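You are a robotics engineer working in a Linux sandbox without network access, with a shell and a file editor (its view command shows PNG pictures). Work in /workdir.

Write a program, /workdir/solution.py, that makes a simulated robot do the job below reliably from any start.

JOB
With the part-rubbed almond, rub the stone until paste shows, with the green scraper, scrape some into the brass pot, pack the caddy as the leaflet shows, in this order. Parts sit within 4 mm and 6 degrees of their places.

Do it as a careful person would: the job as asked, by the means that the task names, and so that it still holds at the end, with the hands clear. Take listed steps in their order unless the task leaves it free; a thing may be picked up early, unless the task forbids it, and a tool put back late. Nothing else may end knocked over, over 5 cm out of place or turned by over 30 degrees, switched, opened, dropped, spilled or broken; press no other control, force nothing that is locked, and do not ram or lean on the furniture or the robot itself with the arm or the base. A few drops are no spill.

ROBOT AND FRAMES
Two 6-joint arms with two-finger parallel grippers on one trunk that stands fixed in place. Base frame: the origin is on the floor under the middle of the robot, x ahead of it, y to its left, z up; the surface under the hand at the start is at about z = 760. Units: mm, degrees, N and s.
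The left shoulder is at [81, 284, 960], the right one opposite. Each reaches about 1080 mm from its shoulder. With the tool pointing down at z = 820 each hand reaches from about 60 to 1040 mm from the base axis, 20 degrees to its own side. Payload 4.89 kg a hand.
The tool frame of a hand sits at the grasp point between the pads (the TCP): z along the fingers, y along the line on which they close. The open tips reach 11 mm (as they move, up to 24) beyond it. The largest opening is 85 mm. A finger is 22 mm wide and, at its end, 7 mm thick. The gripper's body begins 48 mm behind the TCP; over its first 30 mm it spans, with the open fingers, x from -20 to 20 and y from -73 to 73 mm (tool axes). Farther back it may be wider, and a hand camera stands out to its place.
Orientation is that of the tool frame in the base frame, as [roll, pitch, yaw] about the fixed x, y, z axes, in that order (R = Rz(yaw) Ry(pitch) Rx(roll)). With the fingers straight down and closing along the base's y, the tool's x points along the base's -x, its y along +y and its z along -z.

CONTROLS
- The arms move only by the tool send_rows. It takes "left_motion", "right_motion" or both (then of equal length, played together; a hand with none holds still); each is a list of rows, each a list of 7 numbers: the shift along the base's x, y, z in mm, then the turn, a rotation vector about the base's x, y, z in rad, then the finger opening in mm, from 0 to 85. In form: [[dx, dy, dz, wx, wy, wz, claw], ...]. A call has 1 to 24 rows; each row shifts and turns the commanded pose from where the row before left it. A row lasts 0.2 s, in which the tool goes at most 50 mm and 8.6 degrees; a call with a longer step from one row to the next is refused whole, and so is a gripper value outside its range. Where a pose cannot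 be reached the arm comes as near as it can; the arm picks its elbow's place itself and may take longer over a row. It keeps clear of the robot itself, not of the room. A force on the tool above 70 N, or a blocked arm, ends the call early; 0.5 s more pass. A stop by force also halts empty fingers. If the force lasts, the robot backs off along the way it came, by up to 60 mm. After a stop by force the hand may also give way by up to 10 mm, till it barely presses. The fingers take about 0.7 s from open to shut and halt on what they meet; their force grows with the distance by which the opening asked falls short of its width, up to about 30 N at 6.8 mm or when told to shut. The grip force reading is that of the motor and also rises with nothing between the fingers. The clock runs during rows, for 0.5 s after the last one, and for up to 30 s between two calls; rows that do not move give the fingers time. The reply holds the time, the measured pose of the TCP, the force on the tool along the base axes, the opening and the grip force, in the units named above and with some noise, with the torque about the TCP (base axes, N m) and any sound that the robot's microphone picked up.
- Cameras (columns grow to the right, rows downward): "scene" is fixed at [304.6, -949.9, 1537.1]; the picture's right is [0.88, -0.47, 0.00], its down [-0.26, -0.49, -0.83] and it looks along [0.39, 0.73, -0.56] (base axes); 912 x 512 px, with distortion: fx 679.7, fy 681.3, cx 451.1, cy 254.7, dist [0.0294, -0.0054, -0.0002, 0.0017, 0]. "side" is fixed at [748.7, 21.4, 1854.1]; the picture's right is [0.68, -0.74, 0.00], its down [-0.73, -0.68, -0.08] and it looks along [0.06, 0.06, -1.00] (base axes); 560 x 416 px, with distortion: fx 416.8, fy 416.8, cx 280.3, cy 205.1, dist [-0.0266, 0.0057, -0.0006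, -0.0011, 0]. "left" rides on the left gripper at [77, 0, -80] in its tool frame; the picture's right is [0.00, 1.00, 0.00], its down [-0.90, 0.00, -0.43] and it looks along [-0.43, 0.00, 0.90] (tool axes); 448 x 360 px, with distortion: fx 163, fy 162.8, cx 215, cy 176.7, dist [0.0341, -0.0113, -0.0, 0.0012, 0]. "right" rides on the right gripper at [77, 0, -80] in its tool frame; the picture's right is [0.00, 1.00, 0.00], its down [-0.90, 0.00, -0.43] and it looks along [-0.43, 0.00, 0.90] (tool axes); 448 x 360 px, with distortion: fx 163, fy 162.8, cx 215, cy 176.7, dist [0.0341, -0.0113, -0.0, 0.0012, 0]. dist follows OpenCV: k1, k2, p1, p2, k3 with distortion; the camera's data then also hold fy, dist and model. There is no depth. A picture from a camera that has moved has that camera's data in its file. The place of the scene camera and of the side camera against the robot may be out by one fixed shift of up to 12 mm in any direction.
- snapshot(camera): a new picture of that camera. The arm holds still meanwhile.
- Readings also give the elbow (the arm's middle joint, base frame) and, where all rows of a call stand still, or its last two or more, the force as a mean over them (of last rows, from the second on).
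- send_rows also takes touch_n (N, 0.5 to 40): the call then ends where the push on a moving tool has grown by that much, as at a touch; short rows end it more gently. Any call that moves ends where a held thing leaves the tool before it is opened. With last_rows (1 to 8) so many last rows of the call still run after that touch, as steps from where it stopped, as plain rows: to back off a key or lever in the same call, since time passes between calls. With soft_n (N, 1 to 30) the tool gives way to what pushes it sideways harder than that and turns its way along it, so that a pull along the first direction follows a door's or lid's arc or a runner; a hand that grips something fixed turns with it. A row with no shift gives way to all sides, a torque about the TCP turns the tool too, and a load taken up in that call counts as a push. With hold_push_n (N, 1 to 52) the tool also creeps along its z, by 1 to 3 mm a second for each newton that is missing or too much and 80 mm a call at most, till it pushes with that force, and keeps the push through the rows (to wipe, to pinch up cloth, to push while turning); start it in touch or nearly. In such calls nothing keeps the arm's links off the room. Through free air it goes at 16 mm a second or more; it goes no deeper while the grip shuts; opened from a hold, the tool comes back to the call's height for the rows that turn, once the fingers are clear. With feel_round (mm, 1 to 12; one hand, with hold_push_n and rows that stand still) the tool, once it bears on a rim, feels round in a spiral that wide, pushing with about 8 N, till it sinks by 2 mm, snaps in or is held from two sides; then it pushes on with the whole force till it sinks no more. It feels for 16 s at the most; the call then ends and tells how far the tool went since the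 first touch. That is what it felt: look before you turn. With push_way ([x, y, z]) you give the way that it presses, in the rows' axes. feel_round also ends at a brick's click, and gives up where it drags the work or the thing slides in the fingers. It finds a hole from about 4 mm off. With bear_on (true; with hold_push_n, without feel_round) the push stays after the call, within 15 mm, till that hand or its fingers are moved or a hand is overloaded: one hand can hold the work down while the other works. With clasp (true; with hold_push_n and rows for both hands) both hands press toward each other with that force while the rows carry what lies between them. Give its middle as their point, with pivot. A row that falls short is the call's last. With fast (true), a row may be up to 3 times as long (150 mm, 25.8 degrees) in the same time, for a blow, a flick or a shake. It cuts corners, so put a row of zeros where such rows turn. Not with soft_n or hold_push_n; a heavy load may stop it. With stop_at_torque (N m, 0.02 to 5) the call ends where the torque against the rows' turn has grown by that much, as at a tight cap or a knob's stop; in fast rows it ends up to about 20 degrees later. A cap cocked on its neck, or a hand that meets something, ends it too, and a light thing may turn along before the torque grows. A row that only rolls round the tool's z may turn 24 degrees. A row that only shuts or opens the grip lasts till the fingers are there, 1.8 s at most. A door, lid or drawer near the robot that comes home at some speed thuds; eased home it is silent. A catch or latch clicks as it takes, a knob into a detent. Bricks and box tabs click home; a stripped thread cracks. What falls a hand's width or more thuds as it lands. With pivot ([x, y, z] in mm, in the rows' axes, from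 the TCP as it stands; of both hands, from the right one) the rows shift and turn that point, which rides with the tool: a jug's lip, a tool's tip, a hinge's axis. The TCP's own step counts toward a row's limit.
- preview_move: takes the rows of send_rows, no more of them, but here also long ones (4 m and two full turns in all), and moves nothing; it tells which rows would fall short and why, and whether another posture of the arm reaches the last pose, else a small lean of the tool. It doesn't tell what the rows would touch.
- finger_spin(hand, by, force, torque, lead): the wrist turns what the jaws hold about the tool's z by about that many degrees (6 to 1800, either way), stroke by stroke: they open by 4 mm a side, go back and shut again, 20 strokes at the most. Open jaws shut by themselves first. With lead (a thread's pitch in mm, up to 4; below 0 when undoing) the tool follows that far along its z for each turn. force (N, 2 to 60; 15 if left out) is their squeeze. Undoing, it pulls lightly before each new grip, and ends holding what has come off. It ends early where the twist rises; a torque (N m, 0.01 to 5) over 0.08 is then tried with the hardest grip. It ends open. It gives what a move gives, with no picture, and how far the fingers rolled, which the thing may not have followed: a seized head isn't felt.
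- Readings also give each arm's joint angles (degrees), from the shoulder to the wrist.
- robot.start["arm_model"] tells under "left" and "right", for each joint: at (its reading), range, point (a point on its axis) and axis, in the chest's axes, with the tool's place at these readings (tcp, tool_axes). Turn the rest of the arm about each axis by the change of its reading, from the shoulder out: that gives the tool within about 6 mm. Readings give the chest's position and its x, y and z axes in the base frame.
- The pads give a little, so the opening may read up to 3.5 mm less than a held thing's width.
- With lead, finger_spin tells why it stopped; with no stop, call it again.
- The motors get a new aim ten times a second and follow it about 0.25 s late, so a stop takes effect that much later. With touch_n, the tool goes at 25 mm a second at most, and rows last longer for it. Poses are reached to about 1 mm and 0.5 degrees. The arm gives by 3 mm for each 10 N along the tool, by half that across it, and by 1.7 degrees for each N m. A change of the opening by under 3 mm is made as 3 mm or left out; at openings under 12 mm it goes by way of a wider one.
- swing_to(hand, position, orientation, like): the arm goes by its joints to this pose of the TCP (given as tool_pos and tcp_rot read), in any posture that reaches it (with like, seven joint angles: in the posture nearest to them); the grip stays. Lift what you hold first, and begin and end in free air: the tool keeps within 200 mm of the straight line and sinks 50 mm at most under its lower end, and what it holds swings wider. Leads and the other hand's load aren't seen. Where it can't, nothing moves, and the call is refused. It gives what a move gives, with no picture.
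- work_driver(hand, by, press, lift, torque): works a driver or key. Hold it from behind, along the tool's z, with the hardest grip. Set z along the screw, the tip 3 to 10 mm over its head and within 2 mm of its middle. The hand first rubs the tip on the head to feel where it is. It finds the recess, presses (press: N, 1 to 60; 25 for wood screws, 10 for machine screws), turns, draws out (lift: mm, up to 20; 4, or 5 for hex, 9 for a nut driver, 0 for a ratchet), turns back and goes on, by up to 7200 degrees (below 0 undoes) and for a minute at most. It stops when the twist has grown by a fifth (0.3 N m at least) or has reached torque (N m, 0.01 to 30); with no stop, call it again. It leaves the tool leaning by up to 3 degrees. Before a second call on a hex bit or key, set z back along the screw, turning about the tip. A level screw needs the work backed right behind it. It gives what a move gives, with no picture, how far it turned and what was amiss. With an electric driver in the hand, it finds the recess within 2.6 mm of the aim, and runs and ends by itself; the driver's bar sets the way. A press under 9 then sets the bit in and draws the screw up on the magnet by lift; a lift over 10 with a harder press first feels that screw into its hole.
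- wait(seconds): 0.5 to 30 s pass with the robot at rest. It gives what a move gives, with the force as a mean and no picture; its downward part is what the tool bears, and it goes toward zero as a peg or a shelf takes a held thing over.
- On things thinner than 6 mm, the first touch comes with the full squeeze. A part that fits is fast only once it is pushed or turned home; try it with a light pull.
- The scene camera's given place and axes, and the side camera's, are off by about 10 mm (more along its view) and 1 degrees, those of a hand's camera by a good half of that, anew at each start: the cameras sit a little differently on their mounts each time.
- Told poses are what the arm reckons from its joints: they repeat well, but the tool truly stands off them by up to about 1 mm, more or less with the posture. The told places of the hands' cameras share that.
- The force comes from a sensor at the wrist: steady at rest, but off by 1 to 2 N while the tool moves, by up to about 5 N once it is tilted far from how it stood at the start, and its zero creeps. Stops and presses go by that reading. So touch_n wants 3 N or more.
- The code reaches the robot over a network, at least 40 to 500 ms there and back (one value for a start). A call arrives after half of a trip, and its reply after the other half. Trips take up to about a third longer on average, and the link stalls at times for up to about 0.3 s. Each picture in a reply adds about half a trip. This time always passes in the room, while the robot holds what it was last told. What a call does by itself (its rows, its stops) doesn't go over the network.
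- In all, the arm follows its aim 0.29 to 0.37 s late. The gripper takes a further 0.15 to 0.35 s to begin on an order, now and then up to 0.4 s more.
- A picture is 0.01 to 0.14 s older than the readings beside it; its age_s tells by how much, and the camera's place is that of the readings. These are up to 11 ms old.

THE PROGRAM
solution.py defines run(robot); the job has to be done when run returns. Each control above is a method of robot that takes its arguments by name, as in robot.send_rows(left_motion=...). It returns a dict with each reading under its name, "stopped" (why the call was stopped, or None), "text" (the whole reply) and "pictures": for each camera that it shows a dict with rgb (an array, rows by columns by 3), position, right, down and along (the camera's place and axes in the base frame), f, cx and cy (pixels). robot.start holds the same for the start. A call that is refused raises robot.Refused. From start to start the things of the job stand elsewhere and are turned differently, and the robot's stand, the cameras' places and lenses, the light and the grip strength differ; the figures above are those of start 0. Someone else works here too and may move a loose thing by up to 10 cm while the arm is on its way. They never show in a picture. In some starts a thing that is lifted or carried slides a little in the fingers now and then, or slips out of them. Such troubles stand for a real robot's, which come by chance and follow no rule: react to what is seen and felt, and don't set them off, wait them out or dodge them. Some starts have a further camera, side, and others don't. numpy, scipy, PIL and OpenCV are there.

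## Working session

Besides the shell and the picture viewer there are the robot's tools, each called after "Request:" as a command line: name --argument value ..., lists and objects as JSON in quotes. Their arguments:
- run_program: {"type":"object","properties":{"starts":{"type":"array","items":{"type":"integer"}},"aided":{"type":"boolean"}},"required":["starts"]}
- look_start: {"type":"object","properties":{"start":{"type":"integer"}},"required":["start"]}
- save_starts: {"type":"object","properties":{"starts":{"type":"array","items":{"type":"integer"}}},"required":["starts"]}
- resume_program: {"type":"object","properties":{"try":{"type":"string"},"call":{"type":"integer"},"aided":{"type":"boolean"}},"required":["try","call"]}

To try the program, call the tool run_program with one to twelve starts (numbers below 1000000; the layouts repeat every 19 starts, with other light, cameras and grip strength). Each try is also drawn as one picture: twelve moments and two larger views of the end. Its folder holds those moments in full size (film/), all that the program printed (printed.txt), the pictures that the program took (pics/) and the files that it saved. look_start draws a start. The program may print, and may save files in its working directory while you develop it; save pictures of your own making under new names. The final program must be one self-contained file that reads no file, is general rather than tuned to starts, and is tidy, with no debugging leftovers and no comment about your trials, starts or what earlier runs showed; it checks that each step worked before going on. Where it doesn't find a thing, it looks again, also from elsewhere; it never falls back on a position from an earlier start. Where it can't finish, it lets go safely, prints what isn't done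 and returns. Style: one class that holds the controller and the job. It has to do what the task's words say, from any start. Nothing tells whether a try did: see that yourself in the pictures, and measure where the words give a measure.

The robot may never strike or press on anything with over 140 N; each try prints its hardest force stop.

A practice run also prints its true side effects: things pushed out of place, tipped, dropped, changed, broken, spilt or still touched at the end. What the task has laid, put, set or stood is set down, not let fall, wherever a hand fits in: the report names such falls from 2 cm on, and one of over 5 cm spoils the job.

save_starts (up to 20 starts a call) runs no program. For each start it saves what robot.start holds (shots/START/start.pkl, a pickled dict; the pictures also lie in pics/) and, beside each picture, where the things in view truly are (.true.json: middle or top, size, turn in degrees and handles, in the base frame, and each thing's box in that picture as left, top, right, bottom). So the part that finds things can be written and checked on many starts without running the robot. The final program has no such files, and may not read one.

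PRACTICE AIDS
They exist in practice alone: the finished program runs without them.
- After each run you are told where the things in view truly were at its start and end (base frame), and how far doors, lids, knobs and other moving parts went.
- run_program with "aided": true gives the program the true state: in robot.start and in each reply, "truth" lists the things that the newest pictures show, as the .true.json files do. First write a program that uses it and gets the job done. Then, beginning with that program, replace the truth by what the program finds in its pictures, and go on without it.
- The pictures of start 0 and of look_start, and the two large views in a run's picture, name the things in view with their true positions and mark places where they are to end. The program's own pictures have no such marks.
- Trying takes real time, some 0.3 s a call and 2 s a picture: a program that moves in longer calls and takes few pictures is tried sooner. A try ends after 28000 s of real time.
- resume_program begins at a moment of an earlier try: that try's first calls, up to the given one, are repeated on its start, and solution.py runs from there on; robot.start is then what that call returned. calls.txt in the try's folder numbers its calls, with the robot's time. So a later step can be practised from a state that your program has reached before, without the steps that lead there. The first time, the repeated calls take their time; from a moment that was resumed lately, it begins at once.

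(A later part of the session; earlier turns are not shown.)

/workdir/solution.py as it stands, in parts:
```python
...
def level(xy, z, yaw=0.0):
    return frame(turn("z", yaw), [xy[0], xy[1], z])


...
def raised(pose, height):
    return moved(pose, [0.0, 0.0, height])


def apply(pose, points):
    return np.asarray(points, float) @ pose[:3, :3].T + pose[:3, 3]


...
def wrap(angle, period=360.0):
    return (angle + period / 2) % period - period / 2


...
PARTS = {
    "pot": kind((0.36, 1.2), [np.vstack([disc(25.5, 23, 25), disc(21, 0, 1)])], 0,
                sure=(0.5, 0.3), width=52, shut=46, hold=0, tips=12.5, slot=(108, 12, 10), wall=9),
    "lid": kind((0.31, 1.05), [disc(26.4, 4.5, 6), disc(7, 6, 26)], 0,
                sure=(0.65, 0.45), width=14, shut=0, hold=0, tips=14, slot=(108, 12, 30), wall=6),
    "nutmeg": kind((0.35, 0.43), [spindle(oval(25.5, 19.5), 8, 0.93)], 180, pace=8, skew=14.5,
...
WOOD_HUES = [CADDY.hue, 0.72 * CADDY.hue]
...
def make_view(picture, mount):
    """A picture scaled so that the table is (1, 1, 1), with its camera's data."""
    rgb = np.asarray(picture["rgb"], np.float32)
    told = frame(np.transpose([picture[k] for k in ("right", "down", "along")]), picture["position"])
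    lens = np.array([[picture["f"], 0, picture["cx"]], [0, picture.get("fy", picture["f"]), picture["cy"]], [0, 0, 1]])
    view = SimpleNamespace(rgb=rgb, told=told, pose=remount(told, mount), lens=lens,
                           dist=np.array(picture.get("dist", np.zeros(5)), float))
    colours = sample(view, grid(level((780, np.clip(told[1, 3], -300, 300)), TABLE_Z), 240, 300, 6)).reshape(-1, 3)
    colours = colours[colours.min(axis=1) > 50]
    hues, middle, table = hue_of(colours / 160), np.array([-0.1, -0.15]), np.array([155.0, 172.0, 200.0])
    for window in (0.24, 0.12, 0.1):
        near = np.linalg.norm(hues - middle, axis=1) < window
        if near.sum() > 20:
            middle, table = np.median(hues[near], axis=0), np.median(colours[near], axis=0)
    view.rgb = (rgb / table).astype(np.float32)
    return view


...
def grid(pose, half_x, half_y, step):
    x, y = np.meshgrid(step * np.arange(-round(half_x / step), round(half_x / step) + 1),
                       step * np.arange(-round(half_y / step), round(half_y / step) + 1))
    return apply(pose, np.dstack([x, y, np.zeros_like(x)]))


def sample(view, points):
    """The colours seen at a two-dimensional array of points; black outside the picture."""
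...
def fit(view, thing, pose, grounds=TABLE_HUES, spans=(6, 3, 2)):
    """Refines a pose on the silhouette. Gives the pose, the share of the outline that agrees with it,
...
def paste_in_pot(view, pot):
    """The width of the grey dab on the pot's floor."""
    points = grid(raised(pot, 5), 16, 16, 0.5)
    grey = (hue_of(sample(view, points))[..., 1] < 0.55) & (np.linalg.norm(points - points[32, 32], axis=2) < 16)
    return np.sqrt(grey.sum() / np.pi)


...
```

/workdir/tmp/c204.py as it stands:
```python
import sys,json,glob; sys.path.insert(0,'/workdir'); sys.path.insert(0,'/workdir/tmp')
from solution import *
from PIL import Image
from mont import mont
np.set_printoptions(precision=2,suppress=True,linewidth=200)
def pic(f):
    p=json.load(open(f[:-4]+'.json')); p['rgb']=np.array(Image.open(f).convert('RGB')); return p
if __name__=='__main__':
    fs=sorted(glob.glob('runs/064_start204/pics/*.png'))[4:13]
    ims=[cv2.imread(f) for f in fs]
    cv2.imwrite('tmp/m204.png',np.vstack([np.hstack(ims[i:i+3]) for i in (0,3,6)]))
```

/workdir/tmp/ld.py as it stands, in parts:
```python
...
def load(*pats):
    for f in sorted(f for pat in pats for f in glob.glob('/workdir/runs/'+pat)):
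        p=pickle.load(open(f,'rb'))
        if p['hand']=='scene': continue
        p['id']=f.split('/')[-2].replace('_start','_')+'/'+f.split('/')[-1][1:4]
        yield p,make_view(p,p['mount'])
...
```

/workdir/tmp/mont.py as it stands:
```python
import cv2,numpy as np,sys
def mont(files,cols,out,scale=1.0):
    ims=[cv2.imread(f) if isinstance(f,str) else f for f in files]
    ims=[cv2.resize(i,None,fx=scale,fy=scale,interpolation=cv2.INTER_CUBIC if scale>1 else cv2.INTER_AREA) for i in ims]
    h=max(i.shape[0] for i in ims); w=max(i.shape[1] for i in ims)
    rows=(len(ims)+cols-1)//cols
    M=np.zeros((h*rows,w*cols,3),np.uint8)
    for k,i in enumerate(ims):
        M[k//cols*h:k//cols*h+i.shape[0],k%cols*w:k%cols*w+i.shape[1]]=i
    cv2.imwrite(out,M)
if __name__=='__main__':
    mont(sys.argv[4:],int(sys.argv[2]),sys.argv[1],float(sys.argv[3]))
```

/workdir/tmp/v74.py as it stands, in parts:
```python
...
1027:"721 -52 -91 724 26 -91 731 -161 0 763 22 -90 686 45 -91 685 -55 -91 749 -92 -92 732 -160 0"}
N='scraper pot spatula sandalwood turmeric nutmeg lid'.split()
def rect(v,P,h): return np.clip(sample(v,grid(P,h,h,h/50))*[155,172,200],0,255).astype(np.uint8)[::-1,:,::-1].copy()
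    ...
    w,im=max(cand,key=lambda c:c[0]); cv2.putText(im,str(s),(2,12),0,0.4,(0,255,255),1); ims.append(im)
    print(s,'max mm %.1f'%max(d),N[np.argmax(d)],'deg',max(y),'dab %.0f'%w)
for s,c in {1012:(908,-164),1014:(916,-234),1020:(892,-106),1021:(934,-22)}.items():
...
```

Request:
run_program --starts '[3012,3013,3014,3015,3016,3017,3018,3019,3020,3021,3022,3023]'

```text
start 3012: the program ran to its end; ended at 807 s after 339 calls; force stops 0; side effects: none; picture: runs/090_start3012/film.png
truly, at the start (base frame, mm): part-rubbed almond middle [846.0, -130.0, 779.0], turned 137.0 degrees; rubbing stone middle [851.0, -116.0, 769.0], turned -101.0 degrees; green scraper middle [667.0, 83.0, 767.0], turned -9.0 degrees; brass pot middle [816.0, -266.0, 773.0], turned -95.0 degrees; teak caddy middle [616.0, -126.0, 769.0], turned -111.0 degrees; face-pack spatula middle [676.0, -447.0, 764.0], turned 173.0 degrees; sandalwood stick middle [605.0, 152.0, 768.0], turned 31.0 degrees; turmeric root middle [657.0, 216.0, 767.0], turned -3.0 degrees; nutmeg middle [669.0, 285.0, 769.0], turned 5.0 degrees; pot lid middle [664.0, -343.0, 773.0], turned -95.0 degrees; almond middle [763.0, 100.0, 764.0], turned -50.0 degrees; almond middle [768.0, 248.0, 764.0], turned 30.0 degrees; almond middle [798.0, 165.0, 768.0], turned 105.0 degrees; wide steel bowl middle [813.0, 162.0, 776.0], turned -90.0 degrees; almond middle [814.0, 147.0, 768.0], turned -70.0 degrees; almond middle [816.0, 177.0, 768.0], turned 80.0 degrees
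truly, at the end (base frame, mm): part-rubbed almond middle [833.0, -147.0, 779.0], turned 140.0 degrees; rubbing stone middle [854.0, -117.0, 769.0], turned -101.0 degrees; green scraper middle [646.0, -53.0, 777.0], turned -111.0 degrees; brass pot middle [588.0, -231.0, 783.0], turned -96.0 degrees; teak caddy middle [616.0, -126.0, 769.0], turned -111.0 degrees; face-pack spatula middle [681.0, -71.0, 774.0], turned -111.0 degrees; sandalwood stick middle [615.0, -24.0, 778.0], turned -111.0 degrees; turmeric root middle [580.0, -117.0, 777.0], turned -111.0 degrees; nutmeg middle [627.0, -173.0, 779.0], turned -112.0 degrees; pot lid middle [588.0, -231.0, 803.0], turned -95.0 degrees; right table drawer middle [648.0, -429.0, 645.0], slid to 0.0 (shut 0.0, open 300.0); hand mirror middle [807.0, 486.0, 766.0], turned -82.0 degrees; lid middle [871.0, -583.0, 800.0], turned -90.0 degrees
truly, parts that move: right table drawer slides from 0 (shut) to 300 (open) mm: 0 at the start, 0 to 0 on the way, 0 at the end
Done.

start 3013: the program ran to its end; ended at 798 s after 372 calls; force stops 0; side effects: none; picture: runs/090_start3013/film.png
truly, at the start (base frame, mm): part-rubbed almond middle [850.0, 43.0, 779.0], turned -173.0 degrees; rubbing stone middle [843.0, 56.0, 769.0], turned -51.0 degrees; green scraper middle [520.0, 149.0, 767.0], turned -153.0 degrees; brass pot middle [737.0, -158.0, 773.0], turned -104.0 degrees; teak caddy middle [603.0, -62.0, 769.0], turned -88.0 degrees; face-pack spatula middle [651.0, -345.0, 764.0], turned 8.0 degrees; sandalwood stick middle [559.0, 254.0, 768.0], turned -163.0 degrees; turmeric root middle [599.0, 316.0, 767.0], turned -17.0 degrees; nutmeg middle [592.0, 366.0, 769.0], turned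 -10.0 degrees; pot lid middle [688.0, -267.0, 773.0], turned -71.0 degrees; small steel bowl middle [806.0, -256.0, 775.0], turned -83.0 degrees; almond middle [701.0, 203.0, 764.0], turned -43.0 degrees; almond middle [689.0, 350.0, 764.0], turned 37.0 degrees; almond middle [728.0, 272.0, 768.0], turned 112.0 degrees; wide steel bowl middle [744.0, 270.0, 776.0], turned -83.0 degrees; almond middle [746.0, 256.0, 768.0], turned -63.0 degrees
truly, at the end (base frame, mm): part-rubbed almond middle [856.0, 20.0, 779.0], turned -170.0 degrees; rubbing stone middle [845.0, 56.0, 769.0], turned -51.0 degrees; green scraper middle [603.0, 18.0, 777.0], turned -88.0 degrees; brass pot middle [619.0, -169.0, 783.0], turned -103.0 degrees; teak caddy middle [603.0, -62.0, 769.0], turned -88.0 degrees; face-pack spatula middle [641.0, 13.0, 774.0], turned -88.0 degrees; sandalwood stick middle [564.0, 34.0, 778.0], turned 92.0 degrees; turmeric root middle [566.0, -68.0, 777.0], turned -88.0 degrees; nutmeg middle [634.0, -101.0, 779.0], turned -88.0 degrees; pot lid middle [619.0, -169.0, 803.0], turned -85.0 degrees; hand mirror middle [701.0, 592.0, 766.0], turned -75.0 degrees; almond middle [689.0, 350.0, 764.0], turned 37.0 degrees
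Trying to pack the lid: the lid slipped out of the fingers
Trying to pack the scraper: the scraper slipped out of the fingers
Done.

start 3014: the program ran to its end; ended at 822 s after 399 calls; force stops 0; side effects: none; picture: runs/090_start3014/film.png
truly, at the start (base frame, mm): part-rubbed almond middle [806.0, -218.0, 779.0], turned 145.0 degrees; rubbing stone middle [809.0, -204.0, 769.0], turned -93.0 degrees; green scraper middle [518.0, 16.0, 767.0], turned 95.0 degrees; brass pot middle [716.0, -367.0, 773.0], turned -85.0 degrees; teak caddy middle [561.0, -224.0, 769.0], turned -99.0 degrees; face-pack spatula middle [527.0, -519.0, 764.0], turned 95.0 degrees; sandalwood stick middle [608.0, 44.0, 768.0], turned 6.0 degrees; turmeric root middle [605.0, 128.0, 767.0], turned -15.0 degrees; nutmeg middle [582.0, 177.0, 769.0], turned 13.0 degrees; pot lid middle [620.0, -447.0, 773.0], turned -91.0 degrees; small steel bowl middle [735.0, -466.0, 775.0], turned -92.0 degrees; almond middle [700.0, 4.0, 764.0], turned -52.0 degrees; almond middle [711.0, 151.0, 764.0], turned 28.0 degrees; almond middle [737.0, 67.0, 768.0], turned 103.0 degrees; wide steel bowl middle [753.0, 63.0, 776.0], turned -92.0 degrees; almond middle [752.0, 49.0, 768.0], turned -72.0 degrees
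truly, at the end (base frame, mm): part-rubbed almond middle [794.0, -238.0, 779.0], turned 148.0 degrees; rubbing stone middle [811.0, -204.0, 769.0], turned -93.0 degrees; green scraper middle [574.0, -146.0, 777.0], turned -99.0 degrees; brass pot middle [557.0, -333.0, 783.0], turned -85.0 degrees; teak caddy middle [561.0, -224.0, 769.0], turned -99.0 degrees; face-pack spatula middle [613.0, -157.0, 774.0], turned -99.0 degrees; sandalwood stick middle [538.0, -125.0, 778.0], turned -99.0 degrees; turmeric root middle [524.0, -223.0, 777.0], turned -99.0 degrees; nutmeg middle [581.0, -268.0, 779.0], turned -99.0 degrees; pot lid middle [556.0, -334.0, 803.0], turned -91.0 degrees; small steel bowl middle [735.0, -466.0, 775.0], turned -92.0 degrees; right table drawer middle [566.0, -521.0, 645.0], slid to 0.0 (shut 0.0, open 300.0); teaspoon middle [741.0, -597.0, 767.0], turned -6.0 degrees; lid middle [784.0, -683.0, 800.0], turned -92.0 degrees; little glass jar middle [784.0, -683.0, 781.0], turned -92.0 degrees; sponge middle [738.0, -842.0, 776.0]
truly, parts that move: right table drawer slides from 0 (shut) to 300 (open) mm: 0 at the start, 0 to 0 on the way, 0 at the end; left table drawer slides from 0 (shut) to 300 (open) mm: 0 at the start, 0 to 0 on the way, 0 at the end
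Done.

start 3015: the program ran to its end; ended at 896 s after 404 calls; force stops 0; side effects: none; picture: runs/090_start3015/film.png
truly, at the start (base frame, mm): part-rubbed almond middle [886.0, -120.0, 779.0], turned 136.0 degrees; rubbing stone middle [892.0, -106.0, 769.0], turned -102.0 degrees; green scraper middle [664.0, 46.0, 767.0], turned 155.0 degrees; brass pot middle [835.0, -297.0, 773.0], turned -98.0 degrees; teak caddy middle [643.0, -166.0, 769.0], turned -113.0 degrees; face-pack spatula middle [704.0, -491.0, 764.0], turned 0.0 degrees; sandalwood stick middle [676.0, 114.0, 768.0], turned 177.0 degrees; turmeric root middle [706.0, 183.0, 767.0], turned 5.0 degrees; nutmeg middle [699.0, 224.0, 769.0], turned -16.0 degrees; pot lid middle [699.0, -404.0, 773.0], turned -99.0 degrees; almond middle [785.0, 55.0, 764.0], turned -50.0 degrees; almond middle [790.0, 202.0, 764.0], turned 30.0 degrees; almond middle [820.0, 120.0, 768.0], turned 105.0 degrees; wide steel bowl middle [835.0, 116.0, 776.0], turned -90.0 degrees; small steel bowl middle [837.0, -414.0, 775.0], turned -90.0 degrees; almond middle [835.0, 102.0, 768.0], turned -70.0 degrees
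truly, at the end (base frame, mm): part-rubbed almond middle [874.0, -138.0, 779.0], turned 139.0 degrees; rubbing stone middle [893.0, -107.0, 769.0], turned -102.0 degrees; green scraper middle [675.0, -95.0, 777.0], turned -113.0 degrees; brass pot middle [612.0, -272.0, 783.0], turned -98.0 degrees; teak caddy middle [643.0, -167.0, 769.0], turned -113.0 degrees; face-pack spatula middle [710.0, -114.0, 774.0], turned -113.0 degrees; sandalwood stick middle [646.0, -65.0, 778.0], turned 67.0 degrees; turmeric root middle [608.0, -156.0, 777.0], turned -113.0 degrees; nutmeg middle [652.0, -215.0, 779.0], turned -114.0 degrees; pot lid middle [613.0, -272.0, 803.0], turned -99.0 degrees; right table drawer middle [669.0, -474.0, 645.0], slid to 0.0 (shut 0.0, open 300.0)
truly, parts that move: right table drawer slides from 0 (shut) to 300 (open) mm: 0 at the start, 0 to 0 on the way, 0 at the end
Trying to pack the lid: the lid slipped out of the fingers
Done.

start 3016: the program ran to its end; ended at 907 s after 361 calls; force stops 0; side effects: none; picture: runs/090_start3016/film.png
truly, at the start (base frame, mm): part-rubbed almond middle [924.0, -33.0, 779.0], turned 116.0 degrees; rubbing stone middle [934.0, -22.0, 769.0], turned -122.0 degrees; green scraper middle [645.0, 119.0, 767.0], turned 168.0 degrees; brass pot middle [808.0, -229.0, 773.0], turned -96.0 degrees; teak caddy middle [675.0, -73.0, 769.0], turned -89.0 degrees; face-pack spatula middle [703.0, -404.0, 764.0], turned 4.0 degrees; sandalwood stick middle [652.0, 184.0, 768.0], turned 178.0 degrees; turmeric root middle [688.0, 270.0, 767.0], turned 11.0 degrees; nutmeg middle [720.0, 310.0, 769.0], turned 12.0 degrees; pot lid middle [703.0, -315.0, 773.0], turned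 -95.0 degrees; almond middle [811.0, 292.0, 764.0], turned 32.0 degrees; almond middle [843.0, 210.0, 768.0], turned 107.0 degrees; almond middle [810.0, 145.0, 764.0], turned -48.0 degrees; wide steel bowl middle [858.0, 207.0, 776.0], turned -88.0 degrees; almond middle [861.0, 223.0, 768.0], turned 82.0 degrees; almond middle [859.0, 193.0, 768.0], turned -68.0 degrees
truly, at the end (base frame, mm): part-rubbed almond middle [902.0, -46.0, 779.0], turned 120.0 degrees; rubbing stone middle [932.0, -23.0, 769.0], turned -123.0 degrees; green scraper middle [676.0, 6.0, 777.0], turned -89.0 degrees; brass pot middle [688.0, -181.0, 783.0], turned -97.0 degrees; teak caddy middle [675.0, -73.0, 769.0], turned -89.0 degrees; face-pack spatula middle [715.0, 2.0, 774.0], turned -90.0 degrees; sandalwood stick middle [636.0, 22.0, 778.0], turned 91.0 degrees; turmeric root middle [639.0, -77.0, 777.0], turned -89.0 degrees; nutmeg middle [703.0, -113.0, 779.0], turned -91.0 degrees; pot lid middle [689.0, -181.0, 803.0], turned -95.0 degrees
Done.

start 3017: the program ran to its end; ended at 902 s after 429 calls; force stops 0; side effects: none; picture: runs/090_start3017/film.png
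truly, at the start (base frame, mm): part-rubbed almond middle [853.0, -51.0, 779.0], turned 141.0 degrees; rubbing stone middle [857.0, -37.0, 769.0], turned -97.0 degrees; green scraper middle [602.0, 102.0, 767.0], turned -179.0 degrees; brass pot middle [791.0, -257.0, 773.0], turned -93.0 degrees; teak caddy middle [673.0, -91.0, 769.0], turned -93.0 degrees; face-pack spatula middle [603.0, -411.0, 764.0], turned -61.0 degrees; sandalwood stick middle [693.0, 171.0, 768.0], turned 13.0 degrees; turmeric root middle [692.0, 232.0, 767.0], turned -21.0 degrees; nutmeg middle [677.0, 284.0, 769.0], turned -14.0 degrees; pot lid middle [631.0, -293.0, 773.0], turned -86.0 degrees; almond middle [774.0, 130.0, 764.0], turned -53.0 degrees; almond middle [787.0, 278.0, 764.0], turned 27.0 degrees; almond middle [812.0, 193.0, 768.0], turned 102.0 degrees; wide steel bowl middle [828.0, 189.0, 776.0], turned -93.0 degrees; almond middle [827.0, 175.0, 768.0], turned -73.0 degrees; almond middle [831.0, 205.0, 768.0], turned 77.0 degrees
truly, at the end (base frame, mm): part-rubbed almond middle [843.0, -70.0, 779.0], turned 145.0 degrees; rubbing stone middle [862.0, -37.0, 769.0], turned -97.0 degrees; green scraper middle [679.0, -12.0, 777.0], turned -93.0 degrees; brass pot middle [681.0, -198.0, 783.0], turned -94.0 degrees; teak caddy middle [674.0, -90.0, 769.0], turned -93.0 degrees; face-pack spatula middle [718.0, -18.0, 774.0], turned -93.0 degrees; sandalwood stick middle [641.0, 7.0, 778.0], turned -93.0 degrees; turmeric root middle [637.0, -93.0, 777.0], turned -92.0 degrees; nutmeg middle [700.0, -131.0, 779.0], turned -94.0 degrees; pot lid middle [681.0, -199.0, 803.0], turned -86.0 degrees; sponge middle [801.0, -715.0, 776.0]; lid middle [848.0, -557.0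, 800.0], turned -93.0 degrees; right table drawer middle [632.0, -392.0, 645.0], slid to 0.0 (shut 0.0, open 300.0); little glass jar middle [848.0, -557.0, 781.0], turned -93.0 degrees; teaspoon middle [807.0, -470.0, 767.0], turned -7.0 degrees
truly, parts that move: right table drawer slides from 0 (shut) to 300 (open) mm: 0 at the start, 0 to 0 on the way, 0 at the end
Trying to pack the pot: the pot slipped out of the fingers
Trying to pack the scraper: the scraper does not sink into its place
Done.

start 3018: the program ran to its end; ended at 914 s after 387 calls; force stops 0; side effects: none; picture: runs/090_start3018/film.png
truly, at the start (base frame, mm): part-rubbed almond middle [932.0, -36.0, 779.0], turned 136.0 degrees; rubbing stone middle [937.0, -23.0, 769.0], turned -102.0 degrees; green scraper middle [684.0, 169.0, 767.0], turned 6.0 degrees; brass pot middle [832.0, -174.0, 773.0], turned -98.0 degrees; teak caddy middle [709.0, -25.0, 769.0], turned -87.0 degrees; face-pack spatula middle [728.0, -348.0, 764.0], turned 178.0 degrees; sandalwood stick middle [717.0, 234.0, 768.0], turned 22.0 degrees; turmeric root middle [744.0, 306.0, 767.0], turned 9.0 degrees; nutmeg middle [682.0, 336.0, 769.0], turned 18.0 degrees; pot lid middle [733.0, -226.0, 773.0], turned -93.0 degrees; small steel bowl middle [870.0, -285.0, 775.0], turned -90.0 degrees; teaspoon middle [881.0, -415.0, 767.0], turned -4.0 degrees; almond middle [822.0, 331.0, 764.0], turned 30.0 degrees; almond middle [817.0, 184.0, 764.0], turned -50.0 degrees; lid middle [927.0, -499.0, 800.0], turned -90.0 degrees; almond middle [852.0, 249.0, 768.0], turned 105.0 degrees
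truly, at the end (base frame, mm): part-rubbed almond middle [915.0, -54.0, 779.0], turned 140.0 degrees; rubbing stone middle [934.0, -22.0, 769.0], turned -102.0 degrees; green scraper middle [706.0, 54.0, 777.0], turned -86.0 degrees; brass pot middle [726.0, -132.0, 783.0], turned -99.0 degrees; teak caddy middle [709.0, -25.0, 769.0], turned -87.0 degrees; face-pack spatula middle [746.0, 51.0, 774.0], turned -87.0 degrees; sandalwood stick middle [666.0, 70.0, 778.0], turned -87.0 degrees; turmeric root middle [671.0, -30.0, 777.0], turned -86.0 degrees; nutmeg middle [738.0, -63.0, 779.0], turned -88.0 degrees; pot lid middle [726.0, -132.0, 803.0], turned -93.0 degrees
Done.

start 3019: the program ran to its end; ended at 777 s after 345 calls; force stops 0; side effects: none; picture: runs/090_start3019/film.png
truly, at the start (base frame, mm): part-rubbed almond middle [789.0, -202.0, 779.0], turned 149.0 degrees; rubbing stone middle [791.0, -188.0, 769.0], turned -89.0 degrees; green scraper middle [529.0, -42.0, 767.0], turned 14.0 degrees; brass pot middle [690.0, -403.0, 773.0], turned -92.0 degrees; teak caddy middle [582.0, -246.0, 769.0], turned -97.0 degrees; face-pack spatula middle [504.0, -569.0, 764.0], turned -110.0 degrees; sandalwood stick middle [592.0, 52.0, 768.0], turned 8.0 degrees; turmeric root middle [601.0, 101.0, 767.0], turned -5.0 degrees; nutmeg middle [579.0, 169.0, 769.0], turned -4.0 degrees; pot lid middle [584.0, -474.0, 773.0], turned -89.0 degrees; almond middle [713.0, 121.0, 764.0], turned 26.0 degrees; almond middle [699.0, -26.0, 764.0], turned -54.0 degrees; almond middle [737.0, 36.0, 768.0], turned 101.0 degrees; wide steel bowl middle [753.0, 32.0, 776.0], turned -94.0 degrees; small steel bowl middle [720.0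, -497.0, 775.0], turned -94.0 degrees; almond middle [757.0, 47.0, 768.0], turned 76.0 degrees
truly, at the end (base frame, mm): part-rubbed almond middle [779.0, -223.0, 779.0], turned 154.0 degrees; rubbing stone middle [793.0, -188.0, 769.0], turned -89.0 degrees; green scraper middle [594.0, -167.0, 777.0], turned -98.0 degrees; brass pot middle [581.0, -355.0, 783.0], turned -92.0 degrees; teak caddy middle [582.0, -246.0, 769.0], turned -97.0 degrees; face-pack spatula middle [633.0, -177.0, 774.0], turned -97.0 degrees; sandalwood stick middle [558.0, -146.0, 778.0], turned -97.0 degrees; turmeric root middle [545.0, -244.0, 777.0], turned -97.0 degrees; nutmeg middle [604.0, -288.0, 779.0], turned -101.0 degrees; pot lid middle [580.0, -354.0, 803.0], turned -88.0 degrees; small steel bowl middle [720.0, -497.0, 775.0], turned -94.0 degrees; teaspoon middle [722.0, -628.0, 767.0], turned -8.0 degrees; lid middle [761.0, -715.0, 800.0], turned -94.0 degrees; little glass jar middle [761.0, -715.0, 781.0], turned -94.0 degrees; sponge middle [711.0, -872.0, 776.0]
Done.

start 3020: the program ran to its end; ended at 1046 s after 487 calls; force stops 0; side effects: none; picture: runs/090_start3020/film.png
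truly, at the start (base frame, mm): part-rubbed almond middle [904.0, -157.0, 779.0], turned 144.0 degrees; rubbing stone middle [908.0, -142.0, 769.0], turned -94.0 degrees; green scraper middle [713.0, 49.0, 767.0], turned 1.0 degrees; brass pot middle [876.0, -283.0, 773.0], turned -103.0 degrees; teak caddy middle [720.0, -130.0, 769.0], turned -87.0 degrees; face-pack spatula middle [720.0, -485.0, 764.0], turned -96.0 degrees; sandalwood stick middle [734.0, 108.0, 768.0], turned 149.0 degrees; turmeric root middle [728.0, 168.0, 767.0], turned -7.0 degrees; nutmeg middle [735.0, 241.0, 769.0], turned -13.0 degrees; pot lid middle [724.0, -365.0, 773.0], turned -100.0 degrees; almond middle [826.0, 212.0, 764.0], turned 31.0 degrees; almond middle [857.0, 130.0, 768.0], turned 106.0 degrees; almond middle [823.0, 65.0, 764.0], turned -49.0 degrees; wide steel bowl middle [872.0, 127.0, 776.0], turned -89.0 degrees; almond middle [875.0, 143.0, 768.0], turned 81.0 degrees; almond middle [873.0, 113.0, 768.0], turned -69.0 degrees
truly, at the end (base frame, mm): part-rubbed almond middle [897.0, -176.0, 779.0], turned 149.0 degrees; rubbing stone middle [909.0, -143.0, 769.0], turned -94.0 degrees; green scraper middle [719.0, -47.0, 777.0], turned -87.0 degrees; brass pot middle [737.0, -234.0, 783.0], turned -103.0 degrees; teak caddy middle [720.0, -127.0, 769.0], turned -87.0 degrees; face-pack spatula middle [759.0, -51.0, 774.0], turned -87.0 degrees; sandalwood stick middle [679.0, -33.0, 778.0], turned 93.0 degrees; turmeric root middle [684.0, -134.0, 777.0], turned -87.0 degrees; nutmeg middle [752.0, -166.0, 779.0], turned -88.0 degrees; pot lid middle [737.0, -234.0, 803.0], turned -100.0 degrees; right table drawer middle [714.0, -466.0, 645.0], slid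 to 0.0 (shut 0.0, open 300.0)
truly, parts that move: right table drawer slides from 0 (shut) to 300 (open) mm: 0 at the start, 0 to 0 on the way, 0 at the end
Trying to pack the scraper: the scraper does not sink into its place
Trying to pack the scraper: the scraper does not sink into its place
Done.

start 3021: the program ran to its end; ended at 930 s after 432 calls; force stops 0; side effects: none; picture: runs/090_start3021/film.png
truly, at the start (base frame, mm): part-rubbed almond middle [961.0, 70.0, 779.0], turned 171.0 degrees; rubbing stone middle [958.0, 85.0, 769.0], turned -67.0 degrees; green scraper middle [708.0, 241.0, 767.0], turned 0.0 degrees; brass pot middle [893.0, -111.0, 773.0], turned -72.0 degrees; teak caddy middle [707.0, 11.0, 769.0], turned -106.0 degrees; face-pack spatula middle [694.0, -299.0, 764.0], turned 83.0 degrees; sandalwood stick middle [670.0, 304.0, 768.0], turned 15.0 degrees; turmeric root middle [709.0, 369.0, 767.0], turned 26.0 degrees; nutmeg middle [697.0, 415.0, 769.0], turned -7.0 degrees; pot lid middle [798.0, -243.0, 773.0], turned -61.0 degrees; almond middle [832.0, 394.0, 764.0], turned 33.0 degrees; almond middle [865.0, 313.0, 768.0], turned 108.0 degrees; wide steel bowl middle [881.0, 310.0, 776.0], turned -87.0 degrees; almond middle [883.0, 326.0, 768.0], turned 83.0 degrees; almond middle [833.0, 247.0, 764.0], turned -47.0 degrees; almond middle [882.0, 296.0, 768.0], turned -67.0 degrees
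truly, at the end (base frame, mm): part-rubbed almond middle [958.0, 116.0, 779.0], turned 178.0 degrees; rubbing stone middle [957.0, 86.0, 769.0], turned -78.0 degrees; green scraper middle [729.0, 86.0, 777.0], turned -106.0 degrees; brass pot middle [690.0, -97.0, 783.0], turned -72.0 degrees; teak caddy middle [707.0, 11.0, 769.0], turned -106.0 degrees; face-pack spatula middle [767.0, 72.0, 774.0], turned -105.0 degrees; sandalwood stick middle [697.0, 113.0, 778.0], turned -106.0 degrees; turmeric root middle [670.0, 16.0, 777.0], turned -105.0 degrees; nutmeg middle [723.0, -36.0, 779.0], turned -107.0 degrees; pot lid middle [690.0, -96.0, 803.0], turned -61.0 degrees
truly, parts that move: left table drawer slides from 0 (shut) to 300 (open) mm: 0 at the start, 0 to 0 on the way, 0 at the end
Trying to rub the stone: the stone creeps away under the fingertips
Done.

start 3022: the program ran to its end; ended at 885 s after 387 calls; force stops 0; side effects: none; picture: runs/090_start3022/film.png
truly, at the start (base frame, mm): part-rubbed almond middle [973.0, 1.0, 779.0], turned 157.0 degrees; rubbing stone middle [974.0, 16.0, 769.0], turned -81.0 degrees; green scraper middle [736.0, 148.0, 767.0], turned -174.0 degrees; brass pot middle [899.0, -197.0, 773.0], turned -91.0 degrees; teak caddy middle [758.0, -52.0, 769.0], turned -90.0 degrees; face-pack spatula middle [769.0, -372.0, 764.0], turned 163.0 degrees; sandalwood stick middle [716.0, 233.0, 768.0], turned -10.0 degrees; turmeric root middle [742.0, 297.0, 767.0], turned 19.0 degrees; nutmeg middle [722.0, 349.0, 769.0], turned 7.0 degrees; pot lid middle [848.0, -283.0, 773.0], turned -81.0 degrees; small steel bowl middle [970.0, -275.0, 775.0], turned -84.0 degrees; right table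 drawer middle [810.0, -354.0, 645.0], slid to 0.0 (shut 0.0, open 300.0); almond middle [856.0, 332.0, 764.0], turned 36.0 degrees; almond middle [867.0, 185.0, 764.0], turned -44.0 degrees; almond middle [895.0, 253.0, 768.0], turned 111.0 degrees; left table drawer middle [739.0, 272.0, 645.0], slid to 0.0 (shut 0.0, open 300.0)
truly, at the end (base frame, mm): part-rubbed almond middle [986.0, 38.0, 779.0], turned 156.0 degrees; rubbing stone middle [972.0, 15.0, 769.0], turned -88.0 degrees; green scraper middle [721.0, 26.0, 777.0], turned -90.0 degrees; brass pot middle [730.0, -159.0, 783.0], turned -92.0 degrees; teak caddy middle [718.0, -51.0, 769.0], turned -90.0 degrees; face-pack spatula middle [759.0, 23.0, 774.0], turned -90.0 degrees; sandalwood stick middle [682.0, 46.0, 778.0], turned -90.0 degrees; turmeric root middle [681.0, -56.0, 777.0], turned -90.0 degrees; nutmeg middle [746.0, -92.0, 779.0], turned -91.0 degrees; pot lid middle [730.0, -159.0, 803.0], turned -81.0 degrees
truly, parts that move: right table drawer slides from 0 (shut) to 300 (open) mm: 0 at the start, 0 to 0 on the way, 0 at the end; left table drawer slides from 0 (shut) to 300 (open) mm: 0 at the start, 0 to 0 on the way, 0 at the end
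Done.

start 3023: the program ran to its end; ended at 905 s after 378 calls; force stops 0; side effects: none; picture: runs/090_start3023/film.png
truly, at the start (base frame, mm): part-rubbed almond middle [874.0, -19.0, 779.0], turned -175.0 degrees; rubbing stone middle [868.0, -6.0, 769.0], turned -53.0 degrees; green scraper middle [632.0, 135.0, 767.0], turned -14.0 degrees; brass pot middle [783.0, -191.0, 773.0], turned -80.0 degrees; teak caddy middle [608.0, -102.0, 769.0], turned 71.0 degrees; face-pack spatula middle [721.0, -397.0, 764.0], turned -4.0 degrees; sandalwood stick middle [646.0, 201.0, 768.0], turned 11.0 degrees; turmeric root middle [590.0, 239.0, 767.0], turned 23.0 degrees; nutmeg middle [620.0, 295.0, 769.0], turned -27.0 degrees; pot lid middle [687.0, -313.0, 773.0], turned -86.0 degrees; almond middle [744.0, 143.0, 764.0], turned -43.0 degrees; almond middle [771.0, 212.0, 768.0], turned 112.0 degrees; almond middle [732.0, 291.0, 764.0], turned 37.0 degrees; wide steel bowl middle [787.0, 210.0, 776.0], turned -83.0 degrees; almond middle [789.0, 196.0, 768.0], turned -63.0 degrees; almond middle [788.0, 226.0, 768.0], turned 87.0 degrees
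truly, at the end (base frame, mm): part-rubbed almond middle [876.0, -39.0, 779.0], turned -171.0 degrees; rubbing stone middle [867.0, -6.0, 769.0], turned -53.0 degrees; green scraper middle [581.0, -175.0, 777.0], turned 71.0 degrees; brass pot middle [631.0, 4.0, 783.0], turned -80.0 degrees; teak caddy middle [608.0, -102.0, 769.0], turned 71.0 degrees; face-pack spatula middle [545.0, -159.0, 774.0], turned 71.0 degrees; sandalwood stick middle [611.0, -203.0, 778.0], turned 71.0 degrees; turmeric root middle [644.0, -110.0, 777.0], turned 72.0 degrees; nutmeg middle [593.0, -55.0, 779.0], turned 71.0 degrees; pot lid middle [631.0, 5.0, 803.0], turned -86.0 degrees; hand mirror middle [744.0, 532.0, 766.0], turned -75.0 degrees
Done.
```

```bash
cd /workdir; cmp solution.py tmp/build_090.py && echo same; cat > tmp/v90.py <<'E'
from c204 import *
# caddy; scraper pot spatula sandalwood turmeric nutmeg lid  (x y z yaw)
E={3012:"616 -126 769 -111 646 -53 777 -111 588 -231 783 0 681 -71 774 -111 615 -24 778 -111 580 -117 777 -111 627 -173 779 -112 588 -231 803 0",
3013:"603 -62 769 -88 603 18 777 -88 619 -169 783 0 641 13 774 -88 564 34 778 92 566 -68 777 -88 634 -101 779 -88 619 -169 803 0",
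3014:"561 -224 769 -99 574 -146 777 -99 557 -333 783 0 613 -157 774 -99 538 -125 778 -99 524 -223 777 -99 581 -268 779 -99 556 -334 803 0",
3015:"643 -167 769 -113 675 -95 777 -113 612 -272 783 0 710 -114 774 -113 646 -65 778 67 608 -156 777 -113 652 -215 779 -114 613 -272 803 0",
3016:"675 -73 769 -89 676 6 777 -89 688 -181 783 0 715 2 774 -90 636 22 778 91 639 -77 777 -89 703 -113 779 -91 689 -181 803 0",
3017:"674 -90 769 -93 679 -12 777 -93 681 -198 783 0 718 -18 774 -93 641 7 778 -93 637 -93 777 -92 700 -131 779 -94 681 -199 803 0",
3018:"709 -25 769 -87 706 54 777 -86 726 -132 783 0 746 51 774 -87 666 70 778 -87 671 -30 777 -86 738 -63 779 -88 726 -132 803 0",
3019:"582 -246 769 -97 594 -167 777 -98 581 -355 783 0 633 -177 774 -97 558 -146 778 -97 545 -244 777 -97 604 -288 779 -101 580 -354 803 0",
3020:"720 -127 769 -87 719 -47 777 -87 737 -234 783 0 759 -51 774 -87 679 -33 778 93 684 -134 777 -87 752 -166 779 -88 737 -234 803 0",
3021:"707 11 769 -106 729 86 777 -106 690 -97 783 0 767 72 774 -105 697 113 778 -106 670 16 777 -105 723 -36 779 -107 690 -96 803 0",
3022:"718 -51 769 -90 721 26 777 -90 730 -159 783 0 759 23 774 -90 682 46 778 -90 681 -56 777 -90 746 -92 779 -91 730 -159 803 0",
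3023:"608 -102 769 71 581 -175 777 71 631 4 783 0 545 -159 774 71 611 -203 778 71 644 -110 777 72 593 -55 779 71 631 5 803 0"}
N='scraper pot spatula sandalwood turmeric nutmeg lid'.split(); Z=[777,783,774,778,777,779,803]
def rect(v,P,h): return np.clip(sample(v,grid(P,h,h,h/50))*[155,172,200],0,255).astype(np.uint8)[::-1,:,::-1].copy()
ims=[]
for s,t in E.items():
    a=np.array(t.split(),float).reshape(-1,4); C=level(a[0],760,a[0,3])
    d=[np.linalg.norm(apply(np.linalg.inv(C),[*p[:2],0])[:2]-PARTS[n].slot[:2]) for n,p in zip(N,a[1:])]
    y=[abs(wrap(p[3]-a[0,3],PARTS[n].period)) for n,p in zip(N,a[1:]) if PARTS[n].period]
    slot=C@level((108,12),15); cand=[]
    for f in sorted(glob.glob(f'runs/090_start{s}/pics/*.png'))[14:]:
        if np.linalg.norm(np.array(json.load(open(f[:-4]+'.json'))['position'][:2])-slot[:2,3])<70:
            v=make_view(pic(f),np.zeros(6)); cand.append((paste_in_pot(v,raised(slot,-5))*(fit(v,PARTS['pot'],raised(slot,-5),WOOD_HUES,(10,4,2))[1]>0.2),rect(v,slot,40)))
    w,im=max(cand,key=lambda c:c[0]); cv2.putText(im,str(s),(2,12),0,0.4,(0,255,255),1); ims.append(im)
    print(s,'max mm %.1f'%max(d),N[np.argmax(d)],'deg',max(y),'dz',np.abs(a[1:,2]-Z).max(),'dab %.0f'%w)
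mont(ims,6,'tmp/v90.png',2)
E
python3 tmp/v90.py
```

```text
same
3012 max mm 1.2 sandalwood deg 1.0 dz 0.0 dab 26
3013 max mm 2.1 scraper deg 0.0 dz 0.0 dab 21
3014 max mm 2.2 sandalwood deg 0.0 dz 0.0 dab 19
3015 max mm 1.5 lid deg 1.0 dz 0.0 dab 21
3016 max mm 1.1 turmeric deg 2.0 dz 0.0 dab 23
3017 max mm 1.3 sandalwood deg 1.0 dz 0.0 dab 24
3018 max mm 1.6 turmeric deg 1.0 dz 0.0 dab 26
3019 max mm 1.9 scraper deg 4.0 dz 0.0 dab 19
3020 max mm 2.3 scraper deg 1.0 dz 0.0 dab 22
3021 max mm 1.5 scraper deg 1.0 dz 0.0 dab 22
3022 max mm 1.4 scraper deg 1.0 dz 0.0 dab 22
3023 max mm 2.0 sandalwood deg 1.0 dz 0.0 dab 21
```

View /workdir/tmp/v90.png

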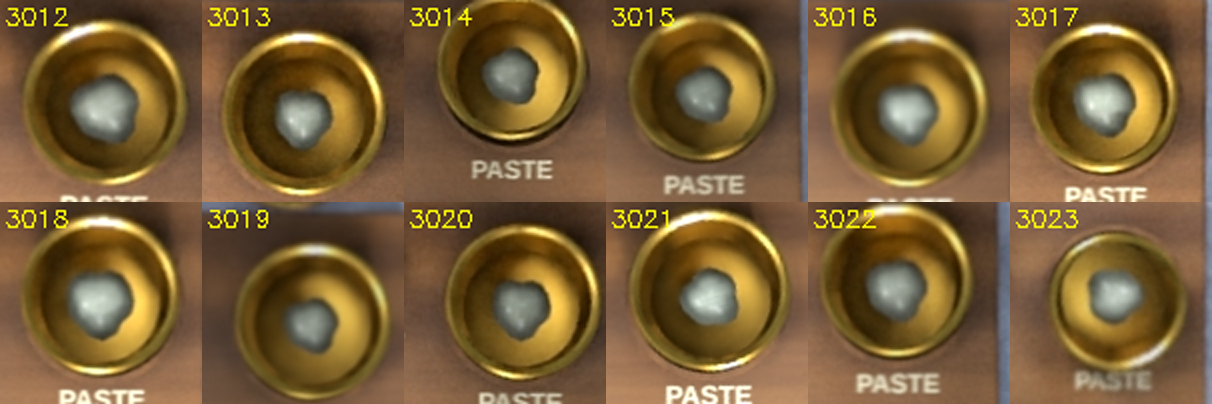

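View /workdir/runs/090_start3022/film.png

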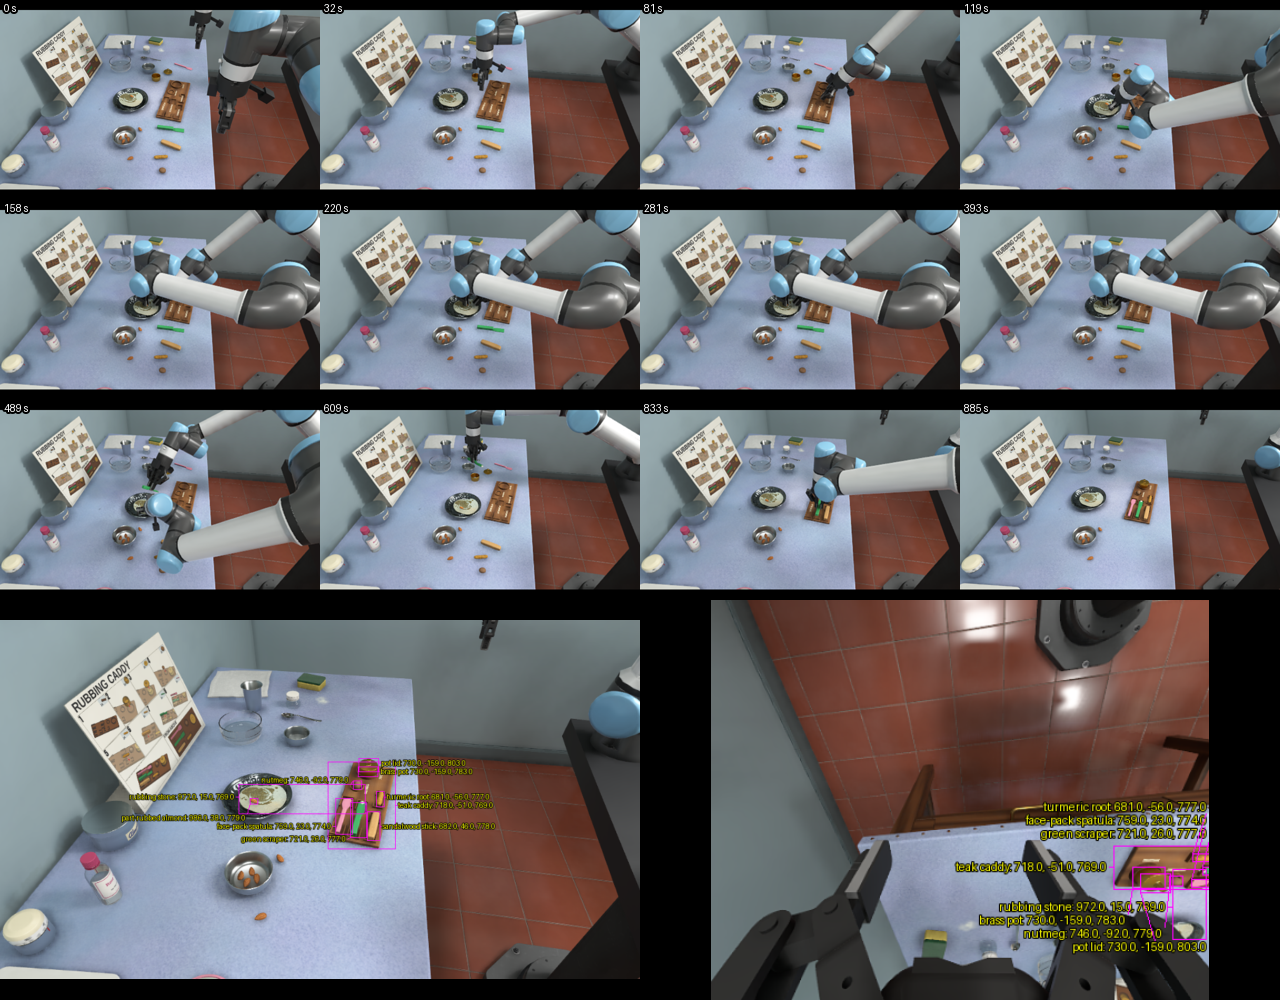

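```bash
cd /workdir; cmp solution.py tmp/build_090.py && echo same; wc -l solution.py; grep -nE "open\(|pickle|truth|import |print\(|start [0-9]|trial|runs/" solution.py; grep -c "^class " solution.py; awk 'length>120' solution.py | wc -l
```

```text
same
1445 solution.py
6:from itertools import product
7:from types import SimpleNamespace
9:import cv2
10:import numpy as np
11:from scipy import ndimage
12:from scipy.optimize import least_squares
13:from scipy.spatial.distance import cdist
14:from scipy.spatial.transform import Rotation
749:        print("Not done: " + ", ".join(undone) if undone else "Done.")
757:                print(f"Trying to {words}: {trouble}")
772:                print(f"Clearing the hands: {trouble}")
1
0
```

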